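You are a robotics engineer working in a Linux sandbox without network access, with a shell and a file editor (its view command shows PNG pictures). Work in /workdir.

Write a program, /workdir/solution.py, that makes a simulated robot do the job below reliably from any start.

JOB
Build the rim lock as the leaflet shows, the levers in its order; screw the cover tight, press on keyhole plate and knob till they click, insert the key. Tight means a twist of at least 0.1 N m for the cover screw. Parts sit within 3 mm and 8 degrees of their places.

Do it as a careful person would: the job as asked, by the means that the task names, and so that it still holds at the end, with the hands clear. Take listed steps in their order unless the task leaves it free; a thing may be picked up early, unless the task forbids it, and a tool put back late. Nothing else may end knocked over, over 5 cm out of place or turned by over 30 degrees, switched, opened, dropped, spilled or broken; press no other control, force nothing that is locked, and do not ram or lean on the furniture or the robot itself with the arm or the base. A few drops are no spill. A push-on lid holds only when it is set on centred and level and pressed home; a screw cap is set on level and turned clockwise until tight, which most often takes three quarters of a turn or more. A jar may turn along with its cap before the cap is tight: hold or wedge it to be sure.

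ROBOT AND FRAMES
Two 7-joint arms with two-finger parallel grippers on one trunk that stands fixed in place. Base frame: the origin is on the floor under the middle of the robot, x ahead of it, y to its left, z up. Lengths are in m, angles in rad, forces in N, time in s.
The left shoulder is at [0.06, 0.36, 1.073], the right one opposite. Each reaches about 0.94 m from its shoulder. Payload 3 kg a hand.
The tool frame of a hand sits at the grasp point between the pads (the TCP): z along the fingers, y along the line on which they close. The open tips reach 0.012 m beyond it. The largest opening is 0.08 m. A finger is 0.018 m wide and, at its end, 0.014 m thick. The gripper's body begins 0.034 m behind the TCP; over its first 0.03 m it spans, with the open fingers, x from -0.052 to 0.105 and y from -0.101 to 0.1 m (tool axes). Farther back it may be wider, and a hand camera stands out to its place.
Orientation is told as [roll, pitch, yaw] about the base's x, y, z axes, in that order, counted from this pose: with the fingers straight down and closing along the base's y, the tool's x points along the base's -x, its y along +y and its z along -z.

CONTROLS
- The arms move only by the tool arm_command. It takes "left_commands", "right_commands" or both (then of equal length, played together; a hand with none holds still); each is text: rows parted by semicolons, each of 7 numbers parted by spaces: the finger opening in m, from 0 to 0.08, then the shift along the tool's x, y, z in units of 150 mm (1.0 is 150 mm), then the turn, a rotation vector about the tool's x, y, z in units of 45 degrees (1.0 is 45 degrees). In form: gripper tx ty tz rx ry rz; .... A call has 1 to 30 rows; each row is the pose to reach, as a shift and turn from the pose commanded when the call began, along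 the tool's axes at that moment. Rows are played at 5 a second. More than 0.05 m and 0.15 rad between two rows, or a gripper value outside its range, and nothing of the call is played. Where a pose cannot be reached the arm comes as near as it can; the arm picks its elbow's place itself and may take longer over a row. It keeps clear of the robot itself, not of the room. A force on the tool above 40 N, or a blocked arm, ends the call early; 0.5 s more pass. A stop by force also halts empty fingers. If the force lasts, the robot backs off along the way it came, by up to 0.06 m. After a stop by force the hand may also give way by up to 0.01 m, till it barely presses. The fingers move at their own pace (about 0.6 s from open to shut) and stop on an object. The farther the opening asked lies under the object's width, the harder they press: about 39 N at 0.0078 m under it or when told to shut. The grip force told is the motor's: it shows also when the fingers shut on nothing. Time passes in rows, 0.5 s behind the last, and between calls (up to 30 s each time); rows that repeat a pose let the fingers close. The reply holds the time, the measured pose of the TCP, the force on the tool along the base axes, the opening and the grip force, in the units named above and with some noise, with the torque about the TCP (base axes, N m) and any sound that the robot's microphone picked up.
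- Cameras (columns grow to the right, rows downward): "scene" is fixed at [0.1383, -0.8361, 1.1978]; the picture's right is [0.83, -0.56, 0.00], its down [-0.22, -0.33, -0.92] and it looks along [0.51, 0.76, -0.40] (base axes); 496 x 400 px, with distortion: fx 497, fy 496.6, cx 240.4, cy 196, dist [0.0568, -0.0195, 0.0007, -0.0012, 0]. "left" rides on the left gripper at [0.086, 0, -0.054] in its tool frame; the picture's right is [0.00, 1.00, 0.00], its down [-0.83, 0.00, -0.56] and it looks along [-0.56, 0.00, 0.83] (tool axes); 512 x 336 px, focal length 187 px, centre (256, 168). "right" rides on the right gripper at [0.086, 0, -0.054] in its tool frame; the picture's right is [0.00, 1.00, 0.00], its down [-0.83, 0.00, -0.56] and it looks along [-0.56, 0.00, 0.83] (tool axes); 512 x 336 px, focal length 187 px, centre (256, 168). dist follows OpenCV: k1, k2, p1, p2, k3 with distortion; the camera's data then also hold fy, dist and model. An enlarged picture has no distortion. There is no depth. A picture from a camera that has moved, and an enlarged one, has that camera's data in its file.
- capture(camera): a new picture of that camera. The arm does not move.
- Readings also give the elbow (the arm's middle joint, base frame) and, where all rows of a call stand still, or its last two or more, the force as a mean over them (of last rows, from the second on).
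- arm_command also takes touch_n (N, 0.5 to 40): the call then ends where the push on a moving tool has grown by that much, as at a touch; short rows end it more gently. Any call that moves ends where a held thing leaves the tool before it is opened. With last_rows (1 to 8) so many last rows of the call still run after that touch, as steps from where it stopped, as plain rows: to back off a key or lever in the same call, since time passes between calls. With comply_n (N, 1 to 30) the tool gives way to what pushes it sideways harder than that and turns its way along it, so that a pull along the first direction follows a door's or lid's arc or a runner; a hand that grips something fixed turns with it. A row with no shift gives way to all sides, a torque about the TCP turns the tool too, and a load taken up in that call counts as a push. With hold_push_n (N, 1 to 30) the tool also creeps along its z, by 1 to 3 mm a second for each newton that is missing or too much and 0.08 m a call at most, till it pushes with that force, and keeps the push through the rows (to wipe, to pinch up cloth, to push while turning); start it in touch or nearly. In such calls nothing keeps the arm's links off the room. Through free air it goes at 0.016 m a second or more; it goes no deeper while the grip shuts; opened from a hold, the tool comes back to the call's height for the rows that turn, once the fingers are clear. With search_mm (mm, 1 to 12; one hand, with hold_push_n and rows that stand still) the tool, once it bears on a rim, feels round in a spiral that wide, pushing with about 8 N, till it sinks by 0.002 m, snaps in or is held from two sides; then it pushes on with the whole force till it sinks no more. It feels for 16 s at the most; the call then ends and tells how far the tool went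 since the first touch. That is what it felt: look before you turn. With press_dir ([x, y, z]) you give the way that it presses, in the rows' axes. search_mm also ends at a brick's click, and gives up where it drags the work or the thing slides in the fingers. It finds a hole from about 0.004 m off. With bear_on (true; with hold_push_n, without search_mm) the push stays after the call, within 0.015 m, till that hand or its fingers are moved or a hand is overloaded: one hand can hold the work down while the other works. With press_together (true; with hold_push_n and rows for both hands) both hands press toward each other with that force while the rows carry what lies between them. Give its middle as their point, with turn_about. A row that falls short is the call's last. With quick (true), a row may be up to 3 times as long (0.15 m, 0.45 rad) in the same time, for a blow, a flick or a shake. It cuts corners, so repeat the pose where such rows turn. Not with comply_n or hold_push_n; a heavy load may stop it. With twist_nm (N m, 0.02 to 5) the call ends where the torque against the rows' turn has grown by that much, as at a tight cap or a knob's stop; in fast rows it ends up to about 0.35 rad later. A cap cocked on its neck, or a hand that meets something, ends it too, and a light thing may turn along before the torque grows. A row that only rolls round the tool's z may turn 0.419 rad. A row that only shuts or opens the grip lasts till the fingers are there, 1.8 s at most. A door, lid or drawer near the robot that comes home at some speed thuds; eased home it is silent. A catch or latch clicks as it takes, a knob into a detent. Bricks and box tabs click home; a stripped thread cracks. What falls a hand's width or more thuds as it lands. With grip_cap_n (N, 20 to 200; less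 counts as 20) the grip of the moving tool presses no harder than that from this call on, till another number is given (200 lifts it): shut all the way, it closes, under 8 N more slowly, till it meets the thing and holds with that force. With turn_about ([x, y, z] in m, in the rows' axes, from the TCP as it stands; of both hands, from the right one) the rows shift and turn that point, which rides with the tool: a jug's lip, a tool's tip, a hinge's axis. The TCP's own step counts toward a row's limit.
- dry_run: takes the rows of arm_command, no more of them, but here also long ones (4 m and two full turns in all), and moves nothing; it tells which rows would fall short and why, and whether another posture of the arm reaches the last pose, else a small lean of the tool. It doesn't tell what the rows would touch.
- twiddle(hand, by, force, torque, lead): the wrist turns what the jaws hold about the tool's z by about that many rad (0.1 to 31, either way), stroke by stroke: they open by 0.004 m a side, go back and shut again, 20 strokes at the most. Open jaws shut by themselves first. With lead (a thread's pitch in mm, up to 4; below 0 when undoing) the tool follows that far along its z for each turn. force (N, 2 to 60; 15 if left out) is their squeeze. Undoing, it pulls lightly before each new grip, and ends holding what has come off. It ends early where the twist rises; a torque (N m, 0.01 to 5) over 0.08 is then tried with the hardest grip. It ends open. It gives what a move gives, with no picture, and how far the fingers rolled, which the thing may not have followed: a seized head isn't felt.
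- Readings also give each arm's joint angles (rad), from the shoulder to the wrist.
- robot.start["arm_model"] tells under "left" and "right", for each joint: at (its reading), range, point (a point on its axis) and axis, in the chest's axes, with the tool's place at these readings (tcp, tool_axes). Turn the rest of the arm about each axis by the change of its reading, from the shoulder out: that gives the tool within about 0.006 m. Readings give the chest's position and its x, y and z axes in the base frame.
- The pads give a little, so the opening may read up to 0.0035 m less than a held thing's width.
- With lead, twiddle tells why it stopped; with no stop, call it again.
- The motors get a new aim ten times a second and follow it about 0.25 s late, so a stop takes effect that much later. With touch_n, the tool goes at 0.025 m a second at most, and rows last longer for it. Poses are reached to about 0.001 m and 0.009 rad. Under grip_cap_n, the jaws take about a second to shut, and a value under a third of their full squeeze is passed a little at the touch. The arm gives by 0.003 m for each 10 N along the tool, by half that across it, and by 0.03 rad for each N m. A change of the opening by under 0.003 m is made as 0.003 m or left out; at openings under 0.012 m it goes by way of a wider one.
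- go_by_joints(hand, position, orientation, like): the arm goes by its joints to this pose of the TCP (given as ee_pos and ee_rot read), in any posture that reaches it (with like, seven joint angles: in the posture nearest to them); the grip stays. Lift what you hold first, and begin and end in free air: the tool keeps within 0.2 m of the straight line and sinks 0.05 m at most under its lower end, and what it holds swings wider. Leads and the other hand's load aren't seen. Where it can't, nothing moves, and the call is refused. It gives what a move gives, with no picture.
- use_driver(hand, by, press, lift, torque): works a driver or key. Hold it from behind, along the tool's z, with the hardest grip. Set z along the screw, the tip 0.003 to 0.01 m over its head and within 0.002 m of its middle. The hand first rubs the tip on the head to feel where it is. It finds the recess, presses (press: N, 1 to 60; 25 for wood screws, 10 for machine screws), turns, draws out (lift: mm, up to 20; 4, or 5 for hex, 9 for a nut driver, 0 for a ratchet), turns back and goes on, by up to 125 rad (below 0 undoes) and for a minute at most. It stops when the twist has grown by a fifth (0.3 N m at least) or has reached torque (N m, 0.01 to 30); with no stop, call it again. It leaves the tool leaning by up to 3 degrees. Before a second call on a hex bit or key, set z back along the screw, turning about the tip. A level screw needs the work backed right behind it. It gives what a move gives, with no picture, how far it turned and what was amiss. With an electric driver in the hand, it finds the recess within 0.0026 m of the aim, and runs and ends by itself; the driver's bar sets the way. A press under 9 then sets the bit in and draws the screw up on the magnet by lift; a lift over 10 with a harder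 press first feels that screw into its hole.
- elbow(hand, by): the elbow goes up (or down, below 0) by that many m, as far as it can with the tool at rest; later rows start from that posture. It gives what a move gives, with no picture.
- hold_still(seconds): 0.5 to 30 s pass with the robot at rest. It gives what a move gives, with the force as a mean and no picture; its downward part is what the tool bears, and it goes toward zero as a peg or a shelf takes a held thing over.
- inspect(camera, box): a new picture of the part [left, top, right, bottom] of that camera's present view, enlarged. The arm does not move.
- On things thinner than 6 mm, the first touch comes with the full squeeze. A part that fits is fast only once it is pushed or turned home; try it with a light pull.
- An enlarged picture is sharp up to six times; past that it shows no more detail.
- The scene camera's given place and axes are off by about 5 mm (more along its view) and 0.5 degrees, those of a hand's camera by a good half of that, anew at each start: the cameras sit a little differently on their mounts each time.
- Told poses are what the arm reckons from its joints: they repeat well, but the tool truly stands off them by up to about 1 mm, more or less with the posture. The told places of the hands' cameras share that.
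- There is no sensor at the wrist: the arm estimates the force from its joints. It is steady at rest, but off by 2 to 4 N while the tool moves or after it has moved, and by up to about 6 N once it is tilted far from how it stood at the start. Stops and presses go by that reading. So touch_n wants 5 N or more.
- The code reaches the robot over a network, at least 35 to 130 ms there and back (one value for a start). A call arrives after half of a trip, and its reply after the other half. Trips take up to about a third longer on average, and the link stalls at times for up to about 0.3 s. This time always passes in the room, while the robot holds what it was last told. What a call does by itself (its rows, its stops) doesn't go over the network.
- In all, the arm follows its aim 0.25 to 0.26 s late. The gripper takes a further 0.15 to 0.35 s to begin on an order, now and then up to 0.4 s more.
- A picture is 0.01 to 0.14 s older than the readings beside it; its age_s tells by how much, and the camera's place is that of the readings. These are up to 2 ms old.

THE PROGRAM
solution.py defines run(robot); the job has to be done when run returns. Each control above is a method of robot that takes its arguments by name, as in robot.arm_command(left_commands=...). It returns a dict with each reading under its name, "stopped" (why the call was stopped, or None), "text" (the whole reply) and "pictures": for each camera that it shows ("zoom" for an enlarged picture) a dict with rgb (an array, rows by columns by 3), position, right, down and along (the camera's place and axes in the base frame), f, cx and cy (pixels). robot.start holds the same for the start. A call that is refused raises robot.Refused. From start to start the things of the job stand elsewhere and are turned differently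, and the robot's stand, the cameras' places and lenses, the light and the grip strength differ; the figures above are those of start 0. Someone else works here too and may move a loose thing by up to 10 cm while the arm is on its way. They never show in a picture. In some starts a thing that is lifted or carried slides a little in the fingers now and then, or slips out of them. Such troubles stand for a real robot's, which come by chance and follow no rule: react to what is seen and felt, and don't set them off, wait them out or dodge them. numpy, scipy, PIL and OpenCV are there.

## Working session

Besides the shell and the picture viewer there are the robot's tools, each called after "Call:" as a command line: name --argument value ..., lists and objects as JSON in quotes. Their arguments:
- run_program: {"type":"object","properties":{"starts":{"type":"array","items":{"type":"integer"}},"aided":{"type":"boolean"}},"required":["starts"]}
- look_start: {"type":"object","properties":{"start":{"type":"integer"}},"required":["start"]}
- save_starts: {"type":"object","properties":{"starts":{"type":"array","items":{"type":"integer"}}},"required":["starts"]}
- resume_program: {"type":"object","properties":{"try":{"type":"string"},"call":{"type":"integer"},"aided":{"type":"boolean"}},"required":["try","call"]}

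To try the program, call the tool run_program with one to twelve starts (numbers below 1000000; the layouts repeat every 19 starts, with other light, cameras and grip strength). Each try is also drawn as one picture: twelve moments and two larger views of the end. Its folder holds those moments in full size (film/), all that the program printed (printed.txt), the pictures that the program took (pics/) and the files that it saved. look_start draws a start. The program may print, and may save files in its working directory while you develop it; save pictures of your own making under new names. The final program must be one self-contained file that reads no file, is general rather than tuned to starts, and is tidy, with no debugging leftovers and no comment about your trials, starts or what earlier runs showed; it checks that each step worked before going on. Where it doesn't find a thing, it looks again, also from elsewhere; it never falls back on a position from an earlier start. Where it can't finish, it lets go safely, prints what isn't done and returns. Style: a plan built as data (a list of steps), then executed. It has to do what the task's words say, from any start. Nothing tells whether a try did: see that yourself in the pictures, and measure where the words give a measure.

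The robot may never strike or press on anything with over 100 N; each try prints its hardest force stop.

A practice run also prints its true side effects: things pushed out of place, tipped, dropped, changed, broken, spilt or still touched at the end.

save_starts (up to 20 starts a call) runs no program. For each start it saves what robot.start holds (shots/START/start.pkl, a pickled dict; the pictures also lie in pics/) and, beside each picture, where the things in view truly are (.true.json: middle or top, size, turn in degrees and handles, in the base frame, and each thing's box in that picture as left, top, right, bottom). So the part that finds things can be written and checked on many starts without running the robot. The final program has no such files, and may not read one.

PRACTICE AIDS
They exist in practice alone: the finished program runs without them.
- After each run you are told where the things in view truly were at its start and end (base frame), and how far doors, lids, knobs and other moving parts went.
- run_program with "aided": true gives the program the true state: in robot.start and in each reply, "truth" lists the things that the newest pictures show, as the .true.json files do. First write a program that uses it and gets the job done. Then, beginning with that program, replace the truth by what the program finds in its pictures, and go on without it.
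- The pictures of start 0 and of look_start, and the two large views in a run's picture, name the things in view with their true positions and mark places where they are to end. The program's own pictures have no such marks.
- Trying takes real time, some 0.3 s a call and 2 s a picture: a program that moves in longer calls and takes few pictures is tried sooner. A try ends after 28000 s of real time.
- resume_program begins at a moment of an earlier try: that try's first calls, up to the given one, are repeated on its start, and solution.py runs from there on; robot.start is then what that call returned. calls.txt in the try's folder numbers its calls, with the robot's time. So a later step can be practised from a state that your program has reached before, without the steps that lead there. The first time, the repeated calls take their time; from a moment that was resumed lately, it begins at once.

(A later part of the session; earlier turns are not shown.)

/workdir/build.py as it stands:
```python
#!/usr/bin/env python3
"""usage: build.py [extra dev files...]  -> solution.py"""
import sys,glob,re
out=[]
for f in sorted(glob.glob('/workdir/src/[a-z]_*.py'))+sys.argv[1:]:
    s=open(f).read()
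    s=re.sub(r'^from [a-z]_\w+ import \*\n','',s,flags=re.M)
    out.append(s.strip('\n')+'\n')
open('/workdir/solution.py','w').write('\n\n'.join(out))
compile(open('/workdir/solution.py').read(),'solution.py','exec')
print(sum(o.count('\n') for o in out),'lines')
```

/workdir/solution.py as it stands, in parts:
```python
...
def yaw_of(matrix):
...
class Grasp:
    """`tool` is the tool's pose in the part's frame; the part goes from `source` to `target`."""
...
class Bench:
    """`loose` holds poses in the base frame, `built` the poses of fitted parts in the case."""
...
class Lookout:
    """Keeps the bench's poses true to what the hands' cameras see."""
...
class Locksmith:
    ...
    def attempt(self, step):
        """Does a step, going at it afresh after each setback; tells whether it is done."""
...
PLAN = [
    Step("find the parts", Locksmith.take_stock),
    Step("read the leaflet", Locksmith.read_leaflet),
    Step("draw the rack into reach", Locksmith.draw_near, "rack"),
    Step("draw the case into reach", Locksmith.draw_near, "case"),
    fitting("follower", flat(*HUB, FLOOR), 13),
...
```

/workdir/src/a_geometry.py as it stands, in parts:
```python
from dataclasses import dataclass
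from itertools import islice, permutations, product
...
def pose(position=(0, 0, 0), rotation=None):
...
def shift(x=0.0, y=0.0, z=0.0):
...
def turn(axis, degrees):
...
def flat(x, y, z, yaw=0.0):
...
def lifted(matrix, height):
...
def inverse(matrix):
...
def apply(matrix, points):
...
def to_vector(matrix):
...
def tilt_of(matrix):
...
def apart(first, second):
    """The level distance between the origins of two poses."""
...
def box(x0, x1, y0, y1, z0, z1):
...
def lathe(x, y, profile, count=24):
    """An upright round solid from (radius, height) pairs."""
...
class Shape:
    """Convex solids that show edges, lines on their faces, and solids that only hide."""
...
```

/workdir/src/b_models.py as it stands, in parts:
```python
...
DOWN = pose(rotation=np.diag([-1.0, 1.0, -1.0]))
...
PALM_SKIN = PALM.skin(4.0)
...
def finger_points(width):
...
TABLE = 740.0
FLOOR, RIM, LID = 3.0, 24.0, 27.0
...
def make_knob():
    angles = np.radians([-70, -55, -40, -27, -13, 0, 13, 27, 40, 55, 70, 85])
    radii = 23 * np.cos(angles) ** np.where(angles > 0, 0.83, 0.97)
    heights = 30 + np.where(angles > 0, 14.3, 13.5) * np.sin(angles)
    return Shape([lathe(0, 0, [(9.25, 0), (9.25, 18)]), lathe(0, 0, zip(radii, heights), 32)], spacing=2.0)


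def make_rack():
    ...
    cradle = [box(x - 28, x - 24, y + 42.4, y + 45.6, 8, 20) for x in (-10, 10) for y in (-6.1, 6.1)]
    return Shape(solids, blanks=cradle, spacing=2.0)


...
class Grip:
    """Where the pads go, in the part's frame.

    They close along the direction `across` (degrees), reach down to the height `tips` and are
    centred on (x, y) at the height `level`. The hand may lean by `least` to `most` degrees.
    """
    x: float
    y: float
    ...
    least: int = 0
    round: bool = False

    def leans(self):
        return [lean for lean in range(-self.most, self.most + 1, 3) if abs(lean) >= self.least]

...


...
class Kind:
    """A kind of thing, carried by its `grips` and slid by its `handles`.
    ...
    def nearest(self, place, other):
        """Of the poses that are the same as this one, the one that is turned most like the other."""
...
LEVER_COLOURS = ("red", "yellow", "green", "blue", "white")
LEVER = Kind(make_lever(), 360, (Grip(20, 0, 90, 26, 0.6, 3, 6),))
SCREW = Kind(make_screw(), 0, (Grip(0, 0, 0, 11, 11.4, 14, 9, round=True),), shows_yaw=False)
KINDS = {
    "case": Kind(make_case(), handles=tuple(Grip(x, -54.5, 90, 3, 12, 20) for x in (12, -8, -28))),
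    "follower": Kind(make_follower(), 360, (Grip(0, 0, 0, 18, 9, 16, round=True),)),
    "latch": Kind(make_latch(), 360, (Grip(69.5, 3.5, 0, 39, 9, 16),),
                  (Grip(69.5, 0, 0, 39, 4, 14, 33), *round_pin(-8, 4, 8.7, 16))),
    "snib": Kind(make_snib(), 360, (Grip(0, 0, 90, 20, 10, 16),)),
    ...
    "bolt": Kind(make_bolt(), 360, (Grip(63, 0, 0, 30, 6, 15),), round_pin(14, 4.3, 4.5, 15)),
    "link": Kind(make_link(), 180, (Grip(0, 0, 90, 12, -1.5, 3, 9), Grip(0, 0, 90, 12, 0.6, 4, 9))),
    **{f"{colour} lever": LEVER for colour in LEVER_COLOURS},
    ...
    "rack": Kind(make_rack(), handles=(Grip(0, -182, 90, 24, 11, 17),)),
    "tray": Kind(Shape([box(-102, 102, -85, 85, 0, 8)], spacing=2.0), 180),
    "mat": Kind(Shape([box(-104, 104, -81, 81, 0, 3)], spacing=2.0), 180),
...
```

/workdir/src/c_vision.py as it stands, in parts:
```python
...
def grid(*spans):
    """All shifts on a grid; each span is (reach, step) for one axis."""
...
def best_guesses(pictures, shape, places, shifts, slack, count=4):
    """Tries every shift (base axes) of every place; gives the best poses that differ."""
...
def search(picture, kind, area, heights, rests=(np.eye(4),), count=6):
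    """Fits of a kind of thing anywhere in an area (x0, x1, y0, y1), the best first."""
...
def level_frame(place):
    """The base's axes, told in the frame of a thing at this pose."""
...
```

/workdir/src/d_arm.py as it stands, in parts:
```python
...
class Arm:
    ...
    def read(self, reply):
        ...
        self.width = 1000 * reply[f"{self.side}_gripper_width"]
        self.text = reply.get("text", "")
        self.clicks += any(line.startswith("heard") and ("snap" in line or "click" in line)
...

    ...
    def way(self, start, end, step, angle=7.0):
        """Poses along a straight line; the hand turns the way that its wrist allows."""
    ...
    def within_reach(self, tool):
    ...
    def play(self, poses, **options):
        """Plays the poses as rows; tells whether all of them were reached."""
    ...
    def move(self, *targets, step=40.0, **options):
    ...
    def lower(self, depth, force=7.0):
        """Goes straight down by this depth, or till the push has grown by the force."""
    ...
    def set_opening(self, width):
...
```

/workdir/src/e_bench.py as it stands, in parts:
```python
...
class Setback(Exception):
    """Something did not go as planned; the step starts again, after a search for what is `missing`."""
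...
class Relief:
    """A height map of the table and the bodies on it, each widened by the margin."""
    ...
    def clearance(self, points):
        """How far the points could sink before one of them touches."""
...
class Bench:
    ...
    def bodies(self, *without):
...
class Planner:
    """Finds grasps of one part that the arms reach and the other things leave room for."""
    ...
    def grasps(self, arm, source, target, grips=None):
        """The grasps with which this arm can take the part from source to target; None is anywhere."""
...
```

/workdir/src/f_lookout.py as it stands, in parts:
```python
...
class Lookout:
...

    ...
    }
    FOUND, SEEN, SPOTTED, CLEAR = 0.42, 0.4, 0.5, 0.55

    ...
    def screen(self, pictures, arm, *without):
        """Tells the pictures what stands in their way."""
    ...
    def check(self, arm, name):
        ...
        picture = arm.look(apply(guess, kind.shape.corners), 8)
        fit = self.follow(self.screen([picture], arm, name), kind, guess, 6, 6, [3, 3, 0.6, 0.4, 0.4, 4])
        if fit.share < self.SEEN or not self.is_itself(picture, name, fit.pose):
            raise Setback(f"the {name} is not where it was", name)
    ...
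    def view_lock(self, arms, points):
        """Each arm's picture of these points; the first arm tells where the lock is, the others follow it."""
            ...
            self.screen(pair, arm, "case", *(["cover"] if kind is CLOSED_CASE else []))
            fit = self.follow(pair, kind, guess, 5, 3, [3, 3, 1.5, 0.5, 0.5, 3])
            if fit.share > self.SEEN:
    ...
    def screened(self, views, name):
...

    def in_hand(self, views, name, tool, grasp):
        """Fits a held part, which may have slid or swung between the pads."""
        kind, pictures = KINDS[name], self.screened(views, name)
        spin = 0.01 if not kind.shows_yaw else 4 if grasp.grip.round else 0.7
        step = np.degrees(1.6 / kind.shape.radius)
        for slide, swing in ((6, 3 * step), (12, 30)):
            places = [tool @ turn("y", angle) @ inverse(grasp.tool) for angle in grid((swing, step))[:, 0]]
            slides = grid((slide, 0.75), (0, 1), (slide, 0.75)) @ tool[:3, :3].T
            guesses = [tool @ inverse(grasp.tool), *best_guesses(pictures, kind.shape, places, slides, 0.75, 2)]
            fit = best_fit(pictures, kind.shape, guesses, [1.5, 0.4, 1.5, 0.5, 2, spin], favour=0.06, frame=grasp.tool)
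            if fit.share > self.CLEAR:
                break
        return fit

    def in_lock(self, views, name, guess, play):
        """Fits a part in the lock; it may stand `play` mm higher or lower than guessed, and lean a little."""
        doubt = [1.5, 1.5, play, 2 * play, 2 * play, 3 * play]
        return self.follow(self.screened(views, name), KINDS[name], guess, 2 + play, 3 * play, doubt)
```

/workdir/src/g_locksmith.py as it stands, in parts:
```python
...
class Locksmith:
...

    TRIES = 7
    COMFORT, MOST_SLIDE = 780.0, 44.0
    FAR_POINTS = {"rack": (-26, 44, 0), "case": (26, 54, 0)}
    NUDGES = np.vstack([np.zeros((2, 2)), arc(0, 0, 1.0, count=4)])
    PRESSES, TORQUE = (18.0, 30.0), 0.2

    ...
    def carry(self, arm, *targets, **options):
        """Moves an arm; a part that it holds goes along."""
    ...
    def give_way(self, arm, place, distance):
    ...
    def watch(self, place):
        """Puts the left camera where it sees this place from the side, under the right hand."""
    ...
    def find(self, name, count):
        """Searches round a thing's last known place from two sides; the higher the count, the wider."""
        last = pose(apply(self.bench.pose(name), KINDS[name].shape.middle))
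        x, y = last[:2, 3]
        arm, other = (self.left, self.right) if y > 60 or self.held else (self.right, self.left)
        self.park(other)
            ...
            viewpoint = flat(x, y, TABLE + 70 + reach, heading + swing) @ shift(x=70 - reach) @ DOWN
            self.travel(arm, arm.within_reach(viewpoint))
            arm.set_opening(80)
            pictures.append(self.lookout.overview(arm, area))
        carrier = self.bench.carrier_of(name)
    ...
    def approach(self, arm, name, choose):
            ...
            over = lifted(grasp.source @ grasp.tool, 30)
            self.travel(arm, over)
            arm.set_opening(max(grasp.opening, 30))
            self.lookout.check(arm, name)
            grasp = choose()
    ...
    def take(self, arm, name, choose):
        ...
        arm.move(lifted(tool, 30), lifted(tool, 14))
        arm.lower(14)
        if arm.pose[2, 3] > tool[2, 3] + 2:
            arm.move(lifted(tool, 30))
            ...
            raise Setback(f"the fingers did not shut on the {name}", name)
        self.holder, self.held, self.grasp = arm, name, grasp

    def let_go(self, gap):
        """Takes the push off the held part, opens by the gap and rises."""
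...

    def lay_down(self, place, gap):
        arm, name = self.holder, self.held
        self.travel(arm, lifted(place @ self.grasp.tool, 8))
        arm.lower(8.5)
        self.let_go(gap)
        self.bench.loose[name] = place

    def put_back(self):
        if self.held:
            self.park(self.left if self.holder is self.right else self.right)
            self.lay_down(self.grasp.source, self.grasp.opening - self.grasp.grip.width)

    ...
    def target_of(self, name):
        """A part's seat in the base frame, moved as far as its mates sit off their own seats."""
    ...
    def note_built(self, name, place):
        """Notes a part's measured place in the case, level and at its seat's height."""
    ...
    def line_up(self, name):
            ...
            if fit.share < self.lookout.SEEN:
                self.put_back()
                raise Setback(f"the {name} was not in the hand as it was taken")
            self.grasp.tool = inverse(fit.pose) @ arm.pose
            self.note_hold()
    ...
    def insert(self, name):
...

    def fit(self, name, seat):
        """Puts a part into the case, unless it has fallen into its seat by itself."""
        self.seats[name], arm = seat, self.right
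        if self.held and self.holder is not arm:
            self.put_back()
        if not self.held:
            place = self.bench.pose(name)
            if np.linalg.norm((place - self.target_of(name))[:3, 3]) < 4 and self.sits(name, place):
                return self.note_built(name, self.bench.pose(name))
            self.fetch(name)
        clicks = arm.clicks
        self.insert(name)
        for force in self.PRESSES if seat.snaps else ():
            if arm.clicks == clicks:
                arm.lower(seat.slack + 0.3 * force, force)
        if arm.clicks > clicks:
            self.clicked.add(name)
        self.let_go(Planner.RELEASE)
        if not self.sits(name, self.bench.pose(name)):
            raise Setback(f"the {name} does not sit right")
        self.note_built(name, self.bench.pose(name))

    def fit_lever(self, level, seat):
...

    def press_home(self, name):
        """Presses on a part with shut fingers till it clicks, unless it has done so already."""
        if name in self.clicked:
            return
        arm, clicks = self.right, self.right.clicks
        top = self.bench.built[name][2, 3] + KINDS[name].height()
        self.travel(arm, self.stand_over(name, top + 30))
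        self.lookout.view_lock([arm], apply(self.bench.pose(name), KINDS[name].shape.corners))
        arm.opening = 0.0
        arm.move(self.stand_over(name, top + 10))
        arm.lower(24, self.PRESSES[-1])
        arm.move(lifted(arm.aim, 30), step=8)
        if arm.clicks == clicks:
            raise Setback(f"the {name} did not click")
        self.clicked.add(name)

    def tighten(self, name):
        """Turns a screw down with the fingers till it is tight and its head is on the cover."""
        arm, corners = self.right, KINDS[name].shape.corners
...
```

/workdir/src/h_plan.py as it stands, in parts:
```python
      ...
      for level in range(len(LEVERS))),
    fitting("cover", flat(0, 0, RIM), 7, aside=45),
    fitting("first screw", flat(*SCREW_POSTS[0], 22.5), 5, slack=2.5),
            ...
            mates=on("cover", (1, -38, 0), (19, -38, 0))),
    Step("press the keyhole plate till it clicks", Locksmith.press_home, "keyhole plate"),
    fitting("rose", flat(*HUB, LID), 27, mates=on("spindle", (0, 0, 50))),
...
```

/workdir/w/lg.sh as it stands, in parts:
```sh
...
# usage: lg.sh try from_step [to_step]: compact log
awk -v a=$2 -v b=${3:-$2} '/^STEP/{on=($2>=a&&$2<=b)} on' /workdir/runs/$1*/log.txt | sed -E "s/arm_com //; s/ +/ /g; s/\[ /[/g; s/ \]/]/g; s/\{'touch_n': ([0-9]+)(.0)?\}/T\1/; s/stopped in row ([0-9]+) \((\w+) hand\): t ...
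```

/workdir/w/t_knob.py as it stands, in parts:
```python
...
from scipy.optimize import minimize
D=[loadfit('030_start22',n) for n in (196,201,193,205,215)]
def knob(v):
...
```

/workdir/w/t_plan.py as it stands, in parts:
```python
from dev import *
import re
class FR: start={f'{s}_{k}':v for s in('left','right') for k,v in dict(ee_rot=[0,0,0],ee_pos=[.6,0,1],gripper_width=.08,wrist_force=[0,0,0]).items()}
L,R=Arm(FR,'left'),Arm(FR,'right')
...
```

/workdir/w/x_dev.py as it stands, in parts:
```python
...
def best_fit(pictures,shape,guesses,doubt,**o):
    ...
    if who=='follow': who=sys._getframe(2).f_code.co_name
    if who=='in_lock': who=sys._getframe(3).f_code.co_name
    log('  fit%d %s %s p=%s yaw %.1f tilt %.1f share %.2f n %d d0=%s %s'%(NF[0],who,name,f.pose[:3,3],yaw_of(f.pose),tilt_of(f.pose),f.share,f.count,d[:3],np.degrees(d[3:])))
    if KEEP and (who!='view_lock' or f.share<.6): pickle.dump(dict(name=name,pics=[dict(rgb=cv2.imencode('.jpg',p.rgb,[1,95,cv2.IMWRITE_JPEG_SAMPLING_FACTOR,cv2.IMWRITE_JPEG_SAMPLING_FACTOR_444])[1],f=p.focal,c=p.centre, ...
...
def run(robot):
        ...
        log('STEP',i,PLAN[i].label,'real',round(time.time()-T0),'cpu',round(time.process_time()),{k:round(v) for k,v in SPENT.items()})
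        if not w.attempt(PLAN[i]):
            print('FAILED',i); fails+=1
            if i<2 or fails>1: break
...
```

View /workdir/w/v.png

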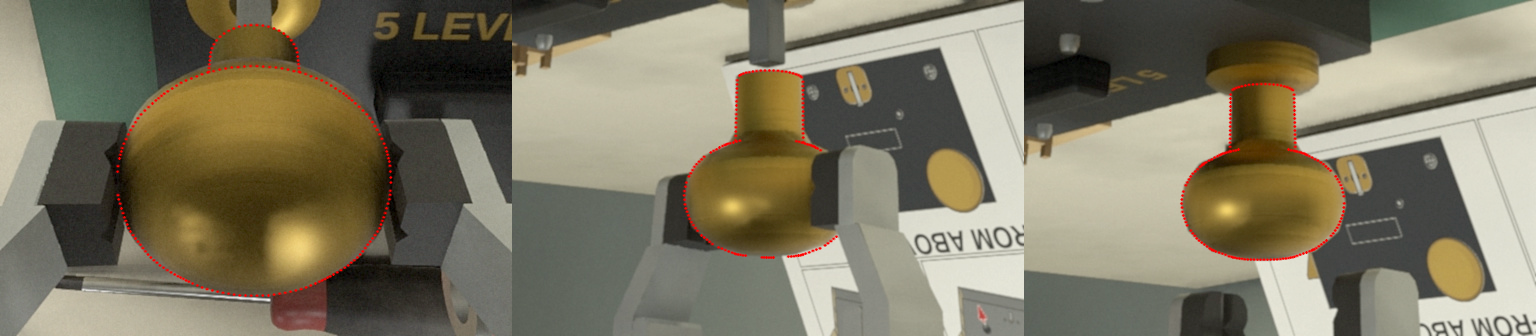

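```bash
cd /workdir && cp -r src w/src_v2 && python3 - <<'E'
import re
def sub(f,a,b):
    s=open('src/'+f).read(); assert s.count(a)==1,(f,a,s.count(a)); open('src/'+f,'w').write(s.replace(a,b))
def method(f,name,new):
    s=open('src/'+f).read(); m=re.search(r'    def %s\(.*?(?=\n\n    def |\n\n    # --|\n\n\nclass |\Z)'%name,s,re.S); assert m,name
    open('src/'+f,'w').write(s[:m.start()]+new.strip('\n')+('\n' if m.end()==len(s) else '')+s[m.end():])
B='b_models.py'
sub(B,'''    radii = 23 * np.cos(angles) ** np.where(angles > 0, 0.83, 0.97)
    heights = 30 + np.where(angles > 0, 14.3, 13.5) * np.sin(angles)
    return Shape([lathe(0, 0, [(9.25, 0), (9.25, 18)]), lathe(0, 0, zip(radii, heights), 32)], spacing=2.0)''',
'''    radii = 23 * np.cos(angles) ** np.where(angles > 0, 0.8, 0.93)
    heights = 29.65 + np.where(angles > 0, 14.3, 13.5) * np.sin(angles)
    return Shape([lathe(0, 0, [(9.45, 0), (9.45, 18)]), lathe(0, 0, zip(radii, heights), 32)], spacing=1.5)''')
sub(B,'''    return Shape(solids, blanks=cradle, spacing=2.0)
''','''    props = [box(-23, -17, -9, 9, 8, 15.5), box(17, 23, -9, 9, 8, 15.5), box(16, 52, -68, -40, 8, 15.5),
             box(-34, -26, -58, -50, 8, 20)]
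    return Shape(solids, blanks=cradle + props, spacing=2.0)


def make_tray():
    rails = [box(x - 2, x + 2, -76, 76, 8, 15.5) for x in (-76, -28, 28, 76)]
    return Shape([box(-102, 102, -85, 85, 0, 8)], blanks=rails, spacing=2.0)
''')
sub(B,'Kind(Shape([box(-102, 102, -85, 85, 0, 8)], spacing=2.0), 180)','Kind(make_tray(), 180)')
sub(B,'''The hand may lean by `least` to `most` degrees.
    """''','''The hand may lean by `least` to `most` degrees.
    On a thin part they `sink` so much deeper, unless they meet what it lies on.
    """''')
sub(B,'''    round: bool = False
''','''    round: bool = False
    sink: float = 0.0
''')
sub(B,'Grip(20, 0, 90, 26, 0.6, 3, 6),','Grip(20, 0, 90, 26, 0.6, 3, 6, sink=1.8),')
sub(B,'Grip(0, 0, 0, 11, 11.4, 14, 9, round=True)','Grip(0, 0, 0, 11, 11.4, 14, 9, round=True, sink=1.5)')
sub(B,'Grip(0, 0, 90, 12, 0.6, 4, 9)','Grip(0, 0, 90, 12, 0.6, 4, 9, sink=1.5)')
D='d_arm.py'
sub(D,'''        self.text = reply''','''        self.push = reply[f"{self.side}_wrist_force"][2]
        self.text = reply''')
method(D,'twiddle','''
    def press(self, over, force):
        """Pushes down till a click or this force, then lets up; keeps the TCP over the given pose."""
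        start, clicks, idle = self.aim, self.clicks, self.push
        for _ in range(14):
            command = shift(*(over - self.pose)[:2, 3], -1.3) @ self.aim
            if not self.play([command, command]) or self.clicks > clicks or self.push - idle > force:
                break
        eased = pose((*over[:2, 3], self.pose[2, 3]), start[:3, :3])
        self.play([eased, eased])

    def twiddle(self, turns, torque):
        """Turns what stands between the fingers clockwise; tells the twist (N m) that stopped them, or 0."""
        reply = self.read(self.robot.twiddle(hand=self.side, by=2 * np.pi * turns, force=15, torque=torque, lead=0.05))
        self.aim, self.opening = self.pose, self.width
        stop = reply["stopped"] or ""
        reached = re.search(r"about ([\\d.]+) N m", stop)
        return float(reached[1]) if reached else torque * ("torque asked for" in stop)
''')
sub('a_geometry.py','from dataclasses','import re\nfrom dataclasses')
F='f_lookout.py'
method(F,'follow','''
    def follow(self, pictures, kind, guess, doubt, reach, swing, rise=0.0, tilts=0):
        """Fits a thing near its guessed pose.

        It may be off by `reach` mm aside, `rise` mm in height, `swing` degrees of yaw and `tilts` steps of tilt.
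        """
        if not kind.shows_yaw and tilt_of(guess) < 30:
            swing, doubt = 0, [*doubt[:5], 0.01]
        slack = float(np.clip(reach / 8, 0.5, 1.5))
        step = np.degrees(2 * slack / kind.shape.radius)
        middle = pose(apply(guess, kind.shape.middle))
        places = [middle @ turn("zxy", angles) @ inverse(middle) @ guess
                  for angles in grid((swing, step), (tilts, 1), (tilts, 1)) * (1, *2 * [min(2 * step, 12)])]
        shifts = grid((reach, slack), (reach, slack), (rise, slack))
        guesses = best_guesses(pictures, kind.shape, places, shifts, slack, 2 + tilts)
        frame = pose(kind.shape.middle) @ level_frame(guess)
        return best_fit(pictures, kind.shape, [guess, *guesses], doubt, favour=0.03, frame=frame)
''')
sub(F,'''        fit = self.follow(self.screen([picture], arm, name), kind, guess, 6, 6, [3, 3, 0.6, 0.4, 0.4, 4])
''','''        pictures = self.screen([picture], arm, name)
        fit = self.follow(pictures, kind, guess, [3, 3, 0.6, 0.4, 0.4, 4], 6, 6)
        if fit.share < self.CLEAR:
            askew = self.follow(pictures, kind, guess, [3, 3, 3, 6, 6, 4], 12, 12, 9, 2)
            if askew.share > max(fit.share + 0.15, self.SPOTTED):
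                fit = askew
''')
sub(F,'self.follow(pair, kind, guess, 5, 3, [3, 3, 1.5, 0.5, 0.5, 3])','self.follow(pair, kind, guess, [3, 3, 1.5, 0.5, 0.5, 3], 5, 3)')
sub(F,'0.42, 0.4, 0.5, 0.55','0.42, 0.4, 0.5, 0.62')
method(F,'in_hand','''
    def in_hand(self, views, name, tool, grasp):
        """Fits a held part, which may have slid or swung between the pads, or been gripped askew."""
        kind, pictures, best = KINDS[name], self.screened(views, name), None
        spin = 0.01 if not kind.shows_yaw else 4 if grasp.grip.round else 0.7
        step = np.degrees(1.6 / kind.shape.radius)
        for slide, swing, cock in ((6, 3 * step, 0), (12, 30, 0), (6, 15, 24)):
            places = [tool @ turn("yxz", angles) @ inverse(grasp.tool) for angles in grid((swing, step), (cock, 8))]
            slides = grid((slide, 0.75), (cock / 8, 1), (slide, 0.75)) @ tool[:3, :3].T
            guesses = [tool @ inverse(grasp.tool), *best_guesses(pictures, kind.shape, places, slides, 0.75, 2)]
            fit = best_fit(pictures, kind.shape, guesses, [1.5, 0.4 + cock / 24, 1.5, 0.5 + cock / 8, 2, spin],
                           favour=0.06, frame=grasp.tool)
            if best is None or fit.share > best.share + 0.1:
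                best = fit
            if best.share > self.CLEAR:
                break
        return best
''')
method(F,'in_lock','''
    def in_lock(self, views, name, guess, play, rise=0.0):
        """Fits a part in the lock; it may stand about `play` mm off the guess, and lean a little."""
        doubt = [1.5, 1.5, play, 2 * play, 2 * play, 3 * play]
        return self.follow(self.screened(views, name), KINDS[name], guess, doubt, 2 + play, 3 * play, rise, int(play))
''')
G='g_locksmith.py'
sub(G,'PRESSES, TORQUE = (18.0, 30.0), 0.2','PRESS, TORQUE, TIGHT = 32.0, 0.2, 0.13')
method(G,'travel','''
    def travel(self, arm, goal, opening=None):
        """Goes to the goal over all that is in the way, and feels its way down among the things.

        A part is carried no higher than needed. The fingers take the opening before they come down.
        """
        points = np.vstack([finger_points(arm.width)[::6], PALM_SKIN[::3]])
        start, height, without = arm.aim, max(arm.aim[2, 3], goal[2, 3]), []
        if arm is self.holder:
            points = np.vstack([points, apply(inverse(self.grasp.tool), KINDS[self.held].shape.points[::3])])
            without = [self.held]
        elif apart(start, goal) > 40:
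            height = max(height, self.CRUISE)
        relief = Relief(self.bench.bodies(*without), 8.0)
        ends = [lifted(end, height - end[2, 3]) for end in (start, goal)]
        path = [ends[0], *arm.way(*ends, 6.0, 3.0)]
        rise = max(0.0, self.headroom - min(relief.clearance(apply(tool, points)) for tool in path))
        first, last = (arm.within_reach(lifted(end, rise)) for end in ends)
        over = lifted(goal, np.clip(self.CRUISE - goal[2, 3], 0, last[2, 3] - goal[2, 3]))
        free = self.carry(arm, first, first, last, last, over)
        if free and opening is not None:
            arm.set_opening(opening)
        if free and over[2, 3] > goal[2, 3] + 0.1:
            free = self.carry(arm, goal, step=5, touch_n=12)
        if not free:
            self.headroom = min(self.headroom + 15, 54)
            raise Setback(f"the {arm.side} arm was stopped on its way")
''')
sub(G,'    TRIES = 7\n','    TRIES, CRUISE = 7, TABLE + 110\n')
sub(G,'''        last = pose(apply(self.bench.pose(name), KINDS[name].shape.middle))
''','''        self.put_back()
        last = pose(apply(self.bench.pose(name), KINDS[name].shape.middle))
''')
sub(G,'if y > 60 or self.held else','if y > 60 else')
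sub(G,'''            self.travel(arm, arm.within_reach(viewpoint))
            arm.set_opening(80)
''','''            self.travel(arm, arm.within_reach(viewpoint), 80)
''')
sub(G,'''            self.travel(arm, over)
            arm.set_opening(max(grasp.opening, 30))
''','''            self.travel(arm, over, max(grasp.opening, 30))
''')
sub(G,'arm.lower(14)\n','arm.lower(14 + grasp.grip.sink)\n')
sub(G,'''        self.holder, self.held, self.grasp = arm, name, grasp
''','''        self.holder, self.held, self.grasp = arm, name, grasp
        grasp.tool = inverse(grasp.source) @ lifted(tool, arm.pose[2, 3] - tool[2, 3])
''')
method(G,'lay_down','''
    def lay_down(self, place, gap):
        arm, name, tool = self.holder, self.held, place @ self.grasp.tool
        self.travel(arm, lifted(tool, 8))
        arm.lower(8.5)
        if arm.pose[2, 3] > tool[2, 3] + 6.5:
            self.carry(arm, lifted(arm.aim, 10))
            raise Setback(f"the {name} met something as it was laid down")
        self.let_go(gap)
        self.bench.loose[name] = place
''')
method(G,'sits','''
    def look_at(self, place, points):
        """Both hands' views of these points at a place in the lock."""
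        arm = self.right
        if np.linalg.norm((arm.aim - place)[:3, 3]) > 125:
            self.give_way(self.left, place, 210)
            self.travel(arm, flat(*place[:2, 3], TABLE + 120) @ DOWN)
        self.watch(place)
        return self.lookout.view_lock((arm, self.left), points)

    def sits(self, name):
        """Measures a part that should be in its seat, and notes where it is."""
        kind, place = KINDS[name], self.bench.pose(name)
        self.bench.built[name] = self.seats[name].pose
        try:
            views = self.look_at(place, apply(place, kind.shape.corners))
        finally:
            del self.bench.built[name]
        seat = kind.nearest(self.bench.pose("case") @ self.seats[name].pose, place)
        fit = self.lookout.in_lock(views, name, seat, 1.0)
        if fit.share < self.lookout.SEEN:
            raise Setback(f"the {name} does not show in its place", name)
        middle = pose(kind.shape.middle)
        error = to_vector(inverse(kind.nearest(seat, fit.pose) @ middle) @ fit.pose @ middle)
        self.bench.loose[name] = fit.pose
        return np.linalg.norm(error[:3]) < 2.7 and np.degrees(np.linalg.norm(error[3:])) < 7

    def seated_tool(self, name):
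        """The tool's pose with the held part exactly in its seat, whatever its mates do."""
        seat = self.bench.pose("case") @ self.seats[name].pose
        return KINDS[name].nearest(seat, self.bench.pose(name)) @ self.grasp.tool

    def straighten(self, name):
        """Shifts a part that has clicked home to the middle of its play, without lifting it."""
        arm = self.right
        self.take(arm, name, lambda: next(Planner(self.bench, name).grasps(arm, self.bench.pose(name), None), None))
        arm.move(shift(*(self.seated_tool(name) - arm.pose)[:2, 3]) @ arm.aim, step=1)
''')
method(G,'fit','''
    def fit(self, name, seat):
        """Puts a part into the case, unless it has fallen into its seat by itself."""
        self.seats[name], arm = seat, self.right
        if self.held and self.holder is not arm:
            self.put_back()
        if not self.held:
            if np.linalg.norm((self.bench.pose(name) - self.target_of(name))[:3, 3]) < 5 and self.sits(name):
                return self.note_built(name, self.bench.pose(name))
            (self.straighten if name in self.clicked else self.fetch)(name)
        if name not in self.clicked:
            clicks = arm.clicks
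            self.insert(name)
            if seat.snaps and arm.clicks == clicks:
                arm.press(self.seated_tool(name), self.PRESS)
            if seat.snaps and arm.clicks > clicks:
                self.clicked.add(name)
        self.let_go(Planner.RELEASE)
        if not self.sits(name):
            raise Setback(f"the {name} does not sit right")
        self.note_built(name, self.bench.pose(name))
''')
method(G,'press_home','''
    def press_home(self, name):
        """Presses on a part with shut fingers till it clicks, unless it has done so already."""
        if name in self.clicked:
            return
        arm, clicks = self.right, self.right.clicks
        top = self.bench.built[name][2, 3] + KINDS[name].height()
        self.travel(arm, self.stand_over(name, top + 30), 30)
        self.lookout.view_lock([arm], apply(self.bench.pose(name), KINDS[name].shape.corners))
        over = self.stand_over(name, top + 12)
        self.travel(arm, over, 0)
        arm.lower(14)
        arm.press(over, self.PRESS)
        arm.move(lifted(arm.aim, 30), step=8)
        if arm.clicks == clicks:
            raise Setback(f"the {name} did not click")
        self.clicked.add(name)
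''')
method(G,'tighten','''
    def screw_gap(self, name):
        """How far a screw's head stands above the cover."""
        place, seat = self.bench.pose(name), self.bench.built[name]
        views = self.look_at(place, apply(place, SCREW.shape.corners))
        fit = self.lookout.in_lock(views, name, self.bench.pose("case") @ shift(*seat[:2, 3], 19.5), 0.9, 4.5)
        if fit.share < self.lookout.SEEN:
            self.bench.loose[name] = self.bench.pose("case") @ self.bench.built.pop(name)
            raise Setback(f"the {name} does not show in its place", name)
        seat = self.bench.built[name] = shift(*seat[:2, 3], (inverse(self.bench.pose("case")) @ fit.pose)[2, 3])
        return seat[2, 3] + 11 - LID

    def tighten(self, name):
        """Turns a screw down with the fingers till its head is on the cover and it is tight."""
        arm = self.right
        if name not in self.bench.built:
            self.fit(name, self.seats[name])
        for _ in range(6):
            tool = self.stand_over(name, LID)
            self.travel(arm, lifted(tool, 14), 19)
            arm.lower(17, 5)
            if arm.pose[2, 3] > tool[2, 3] + 2.5:
                arm.move(lifted(tool, 30), step=8)
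                self.screw_gap(name)
                continue
            arm.move(lifted(arm.pose, 0.6))
            twist = arm.twiddle(4.9, self.TORQUE)
            arm.move(lifted(arm.aim, 30), step=8)
            if self.screw_gap(name) < 0.9 and twist >= self.TIGHT:
                return
        raise Setback(f"the {name} did not get tight")
''')
sub('h_plan.py','fitting("cover", flat(0, 0, RIM), 7, aside=45)','fitting("cover", flat(0, 0, RIM), 7, slack=2.4, aside=45)')
E
sed -i "s/if who=='in_lock': who=sys._getframe(3).f_code.co_name/if who=='in_lock': who=sys._getframe(3).f_code.co_name/" w/x_dev.py; python3 build.py; cat w/refit.py | head -30; cat w/t_plan.py | head -60
```

```text
1897 lines
from dev import *
# refit.py run n[,n..] [zoom]: refit with present models and draw
ims=[]
for a in sys.argv[1:]:
    r,n=a.split(':'); P,d=loadfit(r,int(n)); sh=shape_of(d['name'])
    f=best_fit(P,sh,[d['pose']],d['doubt'],**d['o']); print(a,d['name'],'share %.2f n %d'%(f.share,f.count),to_vector(inverse(d['pose'])@f.pose)[:3])
    for p in P:
        q=p.project(apply(f.pose,sh.corners)); lo=np.clip(q.min(0)-12,0,None).astype(int); hi=np.minimum(q.max(0)+12,p.rgb.shape[1::-1]).astype(int); k=min(480/(hi-lo)); k=min(k,6)
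        im=cv2.resize(bgr(p)[lo[1]:hi[1],lo[0]:hi[0]],None,fx=k,fy=k,interpolation=cv2.INTER_CUBIC)
        for u in (p.project(apply(f.pose,p.edges_of(sh,f.pose)[0]))-lo+.5)*k-.5: cv2.circle(im,tuple((u*8).round().astype(int)),9,(0,0,255),-1,cv2.LINE_AA,3)
        ims.append(im)
rows=[[]]
for im in ims:
    if sum(i.shape[1] for i in rows[-1])+im.shape[1]>1500: rows.append([])
    rows[-1].append(im)
show(pad([pad(x,1) for x in rows if x],0))
from dev import *
import re
class FR: start={f'{s}_{k}':v for s in('left','right') for k,v in dict(ee_rot=[0,0,0],ee_pos=[.6,0,1],gripper_width=.08,wrist_force=[0,0,0]).items()}
L,R=Arm(FR,'left'),Arm(FR,'right')
N={'case':'rim lock case','bolt':'dead bolt','latch':'bevelled latch','follower':'brass follower','cover':'black lock cover','rose':'brass rose',**{f'{c} lever':f'{c} lever' for c in LEVER_COLOURS}}
SE=[('follower',flat(-50,38,3)),('latch',flat(0,22,3)),('snib',flat(26,54,3)),('spring',flat(-28.3,22,3)),('bolt',flat(0,-14,3)),('link',flat(-29,22,11))]+[(f'{c} lever',flat(-22,-14,6+3*i)) for i,c in enumerate(LEVER_COLOURS)]+[('cover',flat(0,0,24)),('first screw',flat(52,-41,16)),('second screw',flat(-62,-40,16)),('spindle',flat(-50,38,3)),('keyhole plate',flat(10,-38,27)),('rose',flat(-50,38,27)),('key',flat(10,-38,3)),('knob',flat(-50,38,36))]
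def desc(a,g,P):
    t=P@g.tool; return '%+d/%d'%(round(np.degrees(np.arcsin(g.tool[2,0]))),round(yaw_of(upright(t)@DOWN)))
for s in map(int,sys.argv[1:]):
    T=truth(s); b=Bench()
    for n,m in N.items():
        t=T[m]; sh=KINDS[n].shape; b.loose[n]=flat(t['centre'][0]*1e3,t['centre'][1]*1e3,t['foot_top_z'][0]*1e3,t['yaw'])@shift(*-sh.middle[:2])
    t=T['copper link']; rk=b.loose['rack']=flat(t['centre'][0]*1e3,t['centre'][1]*1e3,740,t['yaw'])
    for n,P in RACK_PLACES.items(): b.loose[n]=rk@P
    b.loose['mat']=lifted(b.loose['case'],-3); b.loose['tray']=lifted(b.loose['red lever'],-16)@shift(27-50)
    b.loose.update(pickle.load(open('/workdir/w/leafposes.pkl','rb'))[s])
    if s in(11,13): b.loose['screwdriver']=flat(625,-70,740,90)
    out=[]; t0=time.time()
    for n,pt in (('rack',(-26,44,0)),('case',(26,54,0))):
        d=np.clip(np.hypot(*(apply(b.pose(n),pt)-R.shoulder)[:2])-780,0,44)
        if d>3:
            g=Planner(b,n).slide(R,d); out.append('[%s %d/%d]'%(n,np.linalg.norm((g.target-g.source)[:3,3]) if g else -1,d))
            if g: b.put(n,g.target)
    for n,S in SE:
        tg=b.pose('case')@S; P=Planner(b,n); g=next(P.grasps(R,b.pose(n),tg),None); o=n[:3]+' '
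        if not g:
            h=P.hand_over(L,R,b.pose(n),tg)
            if not h and KINDS[n].handles:
                k=P.slide(L,70); o+='SL'
                if k: o+=desc(L,k,k.source)+'(%d)'%np.linalg.norm((k.target-k.source)[:3,3]); b.put(n,k.target); h=P.hand_over(L,R,b.pose(n),tg)
            if h: o+='L'+desc(L,h,h.source)+'>'; b.loose[n]=h.target; g=next(P.grasps(R,b.pose(n),tg),None)
        out.append(o+(desc(R,g,g.target) if g else 'NONE!!%d'%(next(P.grasps(R,None,tg),None) is not None))); del b.loose[n]; b.built[n]=S
    print(s,' '.join(o for o in out if 'NONE' in o or '[' in o or re.search(r'[+-](1\d|[23]\d)/',o) and o[:3] not in('bol','lat')),round(time.time()-t0))
```

```bash
cd /workdir && sed -i 's/for _ in range(14):/for _ in range(16):/' src/d_arm.py && python3 - <<'E'
s=open('w/x_dev.py').read()
s=s.replace("        if not w.attempt(PLAN[i]):\n","        try: ok=w.attempt(PLAN[i])\n        except Exception: import traceback; print('CRASH',traceback.format_exc()[-500:]); ok=False\n        if not ok:\n")
open('w/x_dev.py','w').write(s)
E
cat > w/t_fit.py <<'E'
from dev import *
lk=Lookout(Bench(),()); lk.screened=lambda v,n:v
def rep(tag,f,t0): print(tag,f.pose[:3,3],'yaw %.1f tilt %.1f share %.2f'%(yaw_of(f.pose),tilt_of(f.pose),f.share),'%.1fs'%(time.time()-t0))
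for r,n in (('030_start21',185),('030_start21',196),('030_start21',26),('030_start23',26),('030_start21',15),('030_start20',14)):
    P,d=loadfit(r,n); k=next(k for m,k in KINDS.items() if m.endswith(d['name']))
    t0=time.time(); rep((r,n,'tight'),lk.follow(P,k,d['guesses'][0],[3,3,.6,.4,.4,4],6,6),t0)
    t0=time.time(); rep((r,n,'wide'),lk.follow(P,k,d['guesses'][0],[3,3,3,6,6,4],12,12,9,2),t0)
for r,n,name in (('030_start21',199,'rose'),('030_start22',196,'knob')):
    P,d=loadfit(r,n); g=Grasp(KINDS[name].grips[0],d['o']['frame'],None,None,0)
    t0=time.time(); rep((r,n,'hand'),lk.in_hand(P,name,d['guesses'][0]@g.tool,g),t0)
for r,n,name in (('030_start22',177,'key'),('030_start22',192,'key'),('030_start22',201,'knob')):
    P,d=loadfit(r,n); t0=time.time(); f=lk.in_lock(P,name,d['guesses'][0],1.0); rep((r,n,'lock'),f,t0); print('  mid err',(apply(f.pose,KINDS[name].shape.middle)-apply(d['guesses'][0],KINDS[name].shape.middle)))
import re
for r in ('030_start21','030_start22'):
  for n in re.findall(r'fit(\d+) tighten screw',open(rundir(r)+'/log.txt').read()):
    P,d=loadfit(r,int(n)); t0=time.time(); f=lk.in_lock(P,'first screw',lifted(d['guesses'][0],3.5),.9,4.5); print(n,'gap %.2f share %.2f'%(f.pose[2,3]-d['guesses'][0][2,3],f.share),end=' | ')
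E
cd w && python3 t_fit.py; cd ..; python3 build.py; python3 -m pyflakes solution.py 2>&1 | head
```

```text
('030_start21', 185, 'tight') [680.47  40.71 740.05] yaw 30.0 tilt 0.0 share 0.43 0.1s
('030_start21', 185, 'wide') [677.94  38.5  754.25] yaw 28.4 tilt 20.1 share 0.97 0.3s
('030_start21', 196, 'tight') [677.52  35.16 753.92] yaw 0.7 tilt 1.3 share 0.48 0.1s
('030_start21', 196, 'wide') [677.68  37.79 754.33] yaw 0.5 tilt 19.7 share 0.97 0.3s
('030_start21', 26, 'tight') [844.05 284.34 739.11] yaw -67.8 tilt 0.4 share 0.49 0.1s
('030_start21', 26, 'wide') [845.08 284.41 740.83] yaw -67.6 tilt 0.2 share 0.84 1.5s
('030_start23', 26, 'tight') [642.28 -45.63 741.71] yaw -88.0 tilt 0.5 share 0.57 0.1s
('030_start23', 26, 'wide') [643.72 -45.78 739.85] yaw -88.1 tilt 0.3 share 0.93 1.5s
('030_start21', 15, 'tight') [843.29 284.12 740.49] yaw -79.1 tilt 0.1 share 0.30 0.1s
('030_start21', 15, 'wide') [845.22 284.19 740.89] yaw -67.6 tilt 0.4 share 0.89 1.6s
('030_start20', 14, 'tight') [854.56 314.85 740.38] yaw -115.5 tilt 0.3 share 0.25 0.1s
('030_start20', 14, 'wide') [853.51 319.08 739.57] yaw -105.4 tilt 0.1 share 0.37 1.5s
('030_start21', 199, 'hand') [784.81 -41.92 800.4 ] yaw -35.0 tilt 15.8 share 0.54 1.1s
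('030_start22', 196, 'hand') [803.27 -54.06 799.72] yaw -96.9 tilt 0.7 share 0.62 0.3s
('030_start22', 177, 'lock') [ 717.87 -103.18  742.89] yaw -97.8 tilt 2.7 share 0.83 0.6s
  mid err [-2.38  0.61  1.16]
('030_start22', 192, 'lock') [ 718.3  -103.85  743.  ] yaw -97.9 tilt 0.4 share 0.86 0.6s
  mid err [-0.2  -0.09  0.98]
('030_start22', 201, 'lock') [803.92 -57.05 778.75] yaw -97.1 tilt 7.2 share 0.53 0.3s
  mid err [-3.02  1.52  0.37]
130 gap 4.76 share 0.87 | 133 gap 2.73 share 0.72 | 136 gap 0.10 share 0.67 | 139 gap 0.09 share 0.70 | 142 gap 0.06 share 0.66 | 145 gap 0.07 share 0.66 | 148 gap 0.05 share 0.71 | 151 gap 0.08 share 0.68 | 161 gap 3.68 share 0.82 | 164 gap 0.79 share 0.71 | 167 gap 0.03 share 0.73 | 121 gap 3.29 share 0.78 | 124 gap 0.44 share 0.68 | 127 gap 0.10 share 0.69 | 138 gap 4.54 share 0.76 | 141 gap 1.98 share 0.69 | 144 gap 0.00 share 0.58 | 1897 lines
python3.13: No module named pyflakes
```

```bash
cd /workdir && python3 - <<'E'
def sub(f,a,b):
    s=open('src/'+f).read(); assert s.count(a)==1,(f,a,s.count(a)); open('src/'+f,'w').write(s.replace(a,b))
sub('f_lookout.py','''        if fit.share < self.CLEAR:
            askew''','''        if fit.share < self.SURE:
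            askew''')
sub('f_lookout.py','max(fit.share + 0.15, self.SPOTTED)','max(fit.share + 0.12, self.SPOTTED)')
sub('f_lookout.py','FOUND, SEEN, SPOTTED, CLEAR = 0.42, 0.4, 0.5, 0.62','FOUND, SEEN, SPOTTED, CLEAR, SURE = 0.42, 0.4, 0.5, 0.6, 0.75')
sub('g_locksmith.py','self.screw_gap(name) < 0.9','self.screw_gap(name) < 0.35')
E
python3 dev.py 99
```

```text
1965 lines
```

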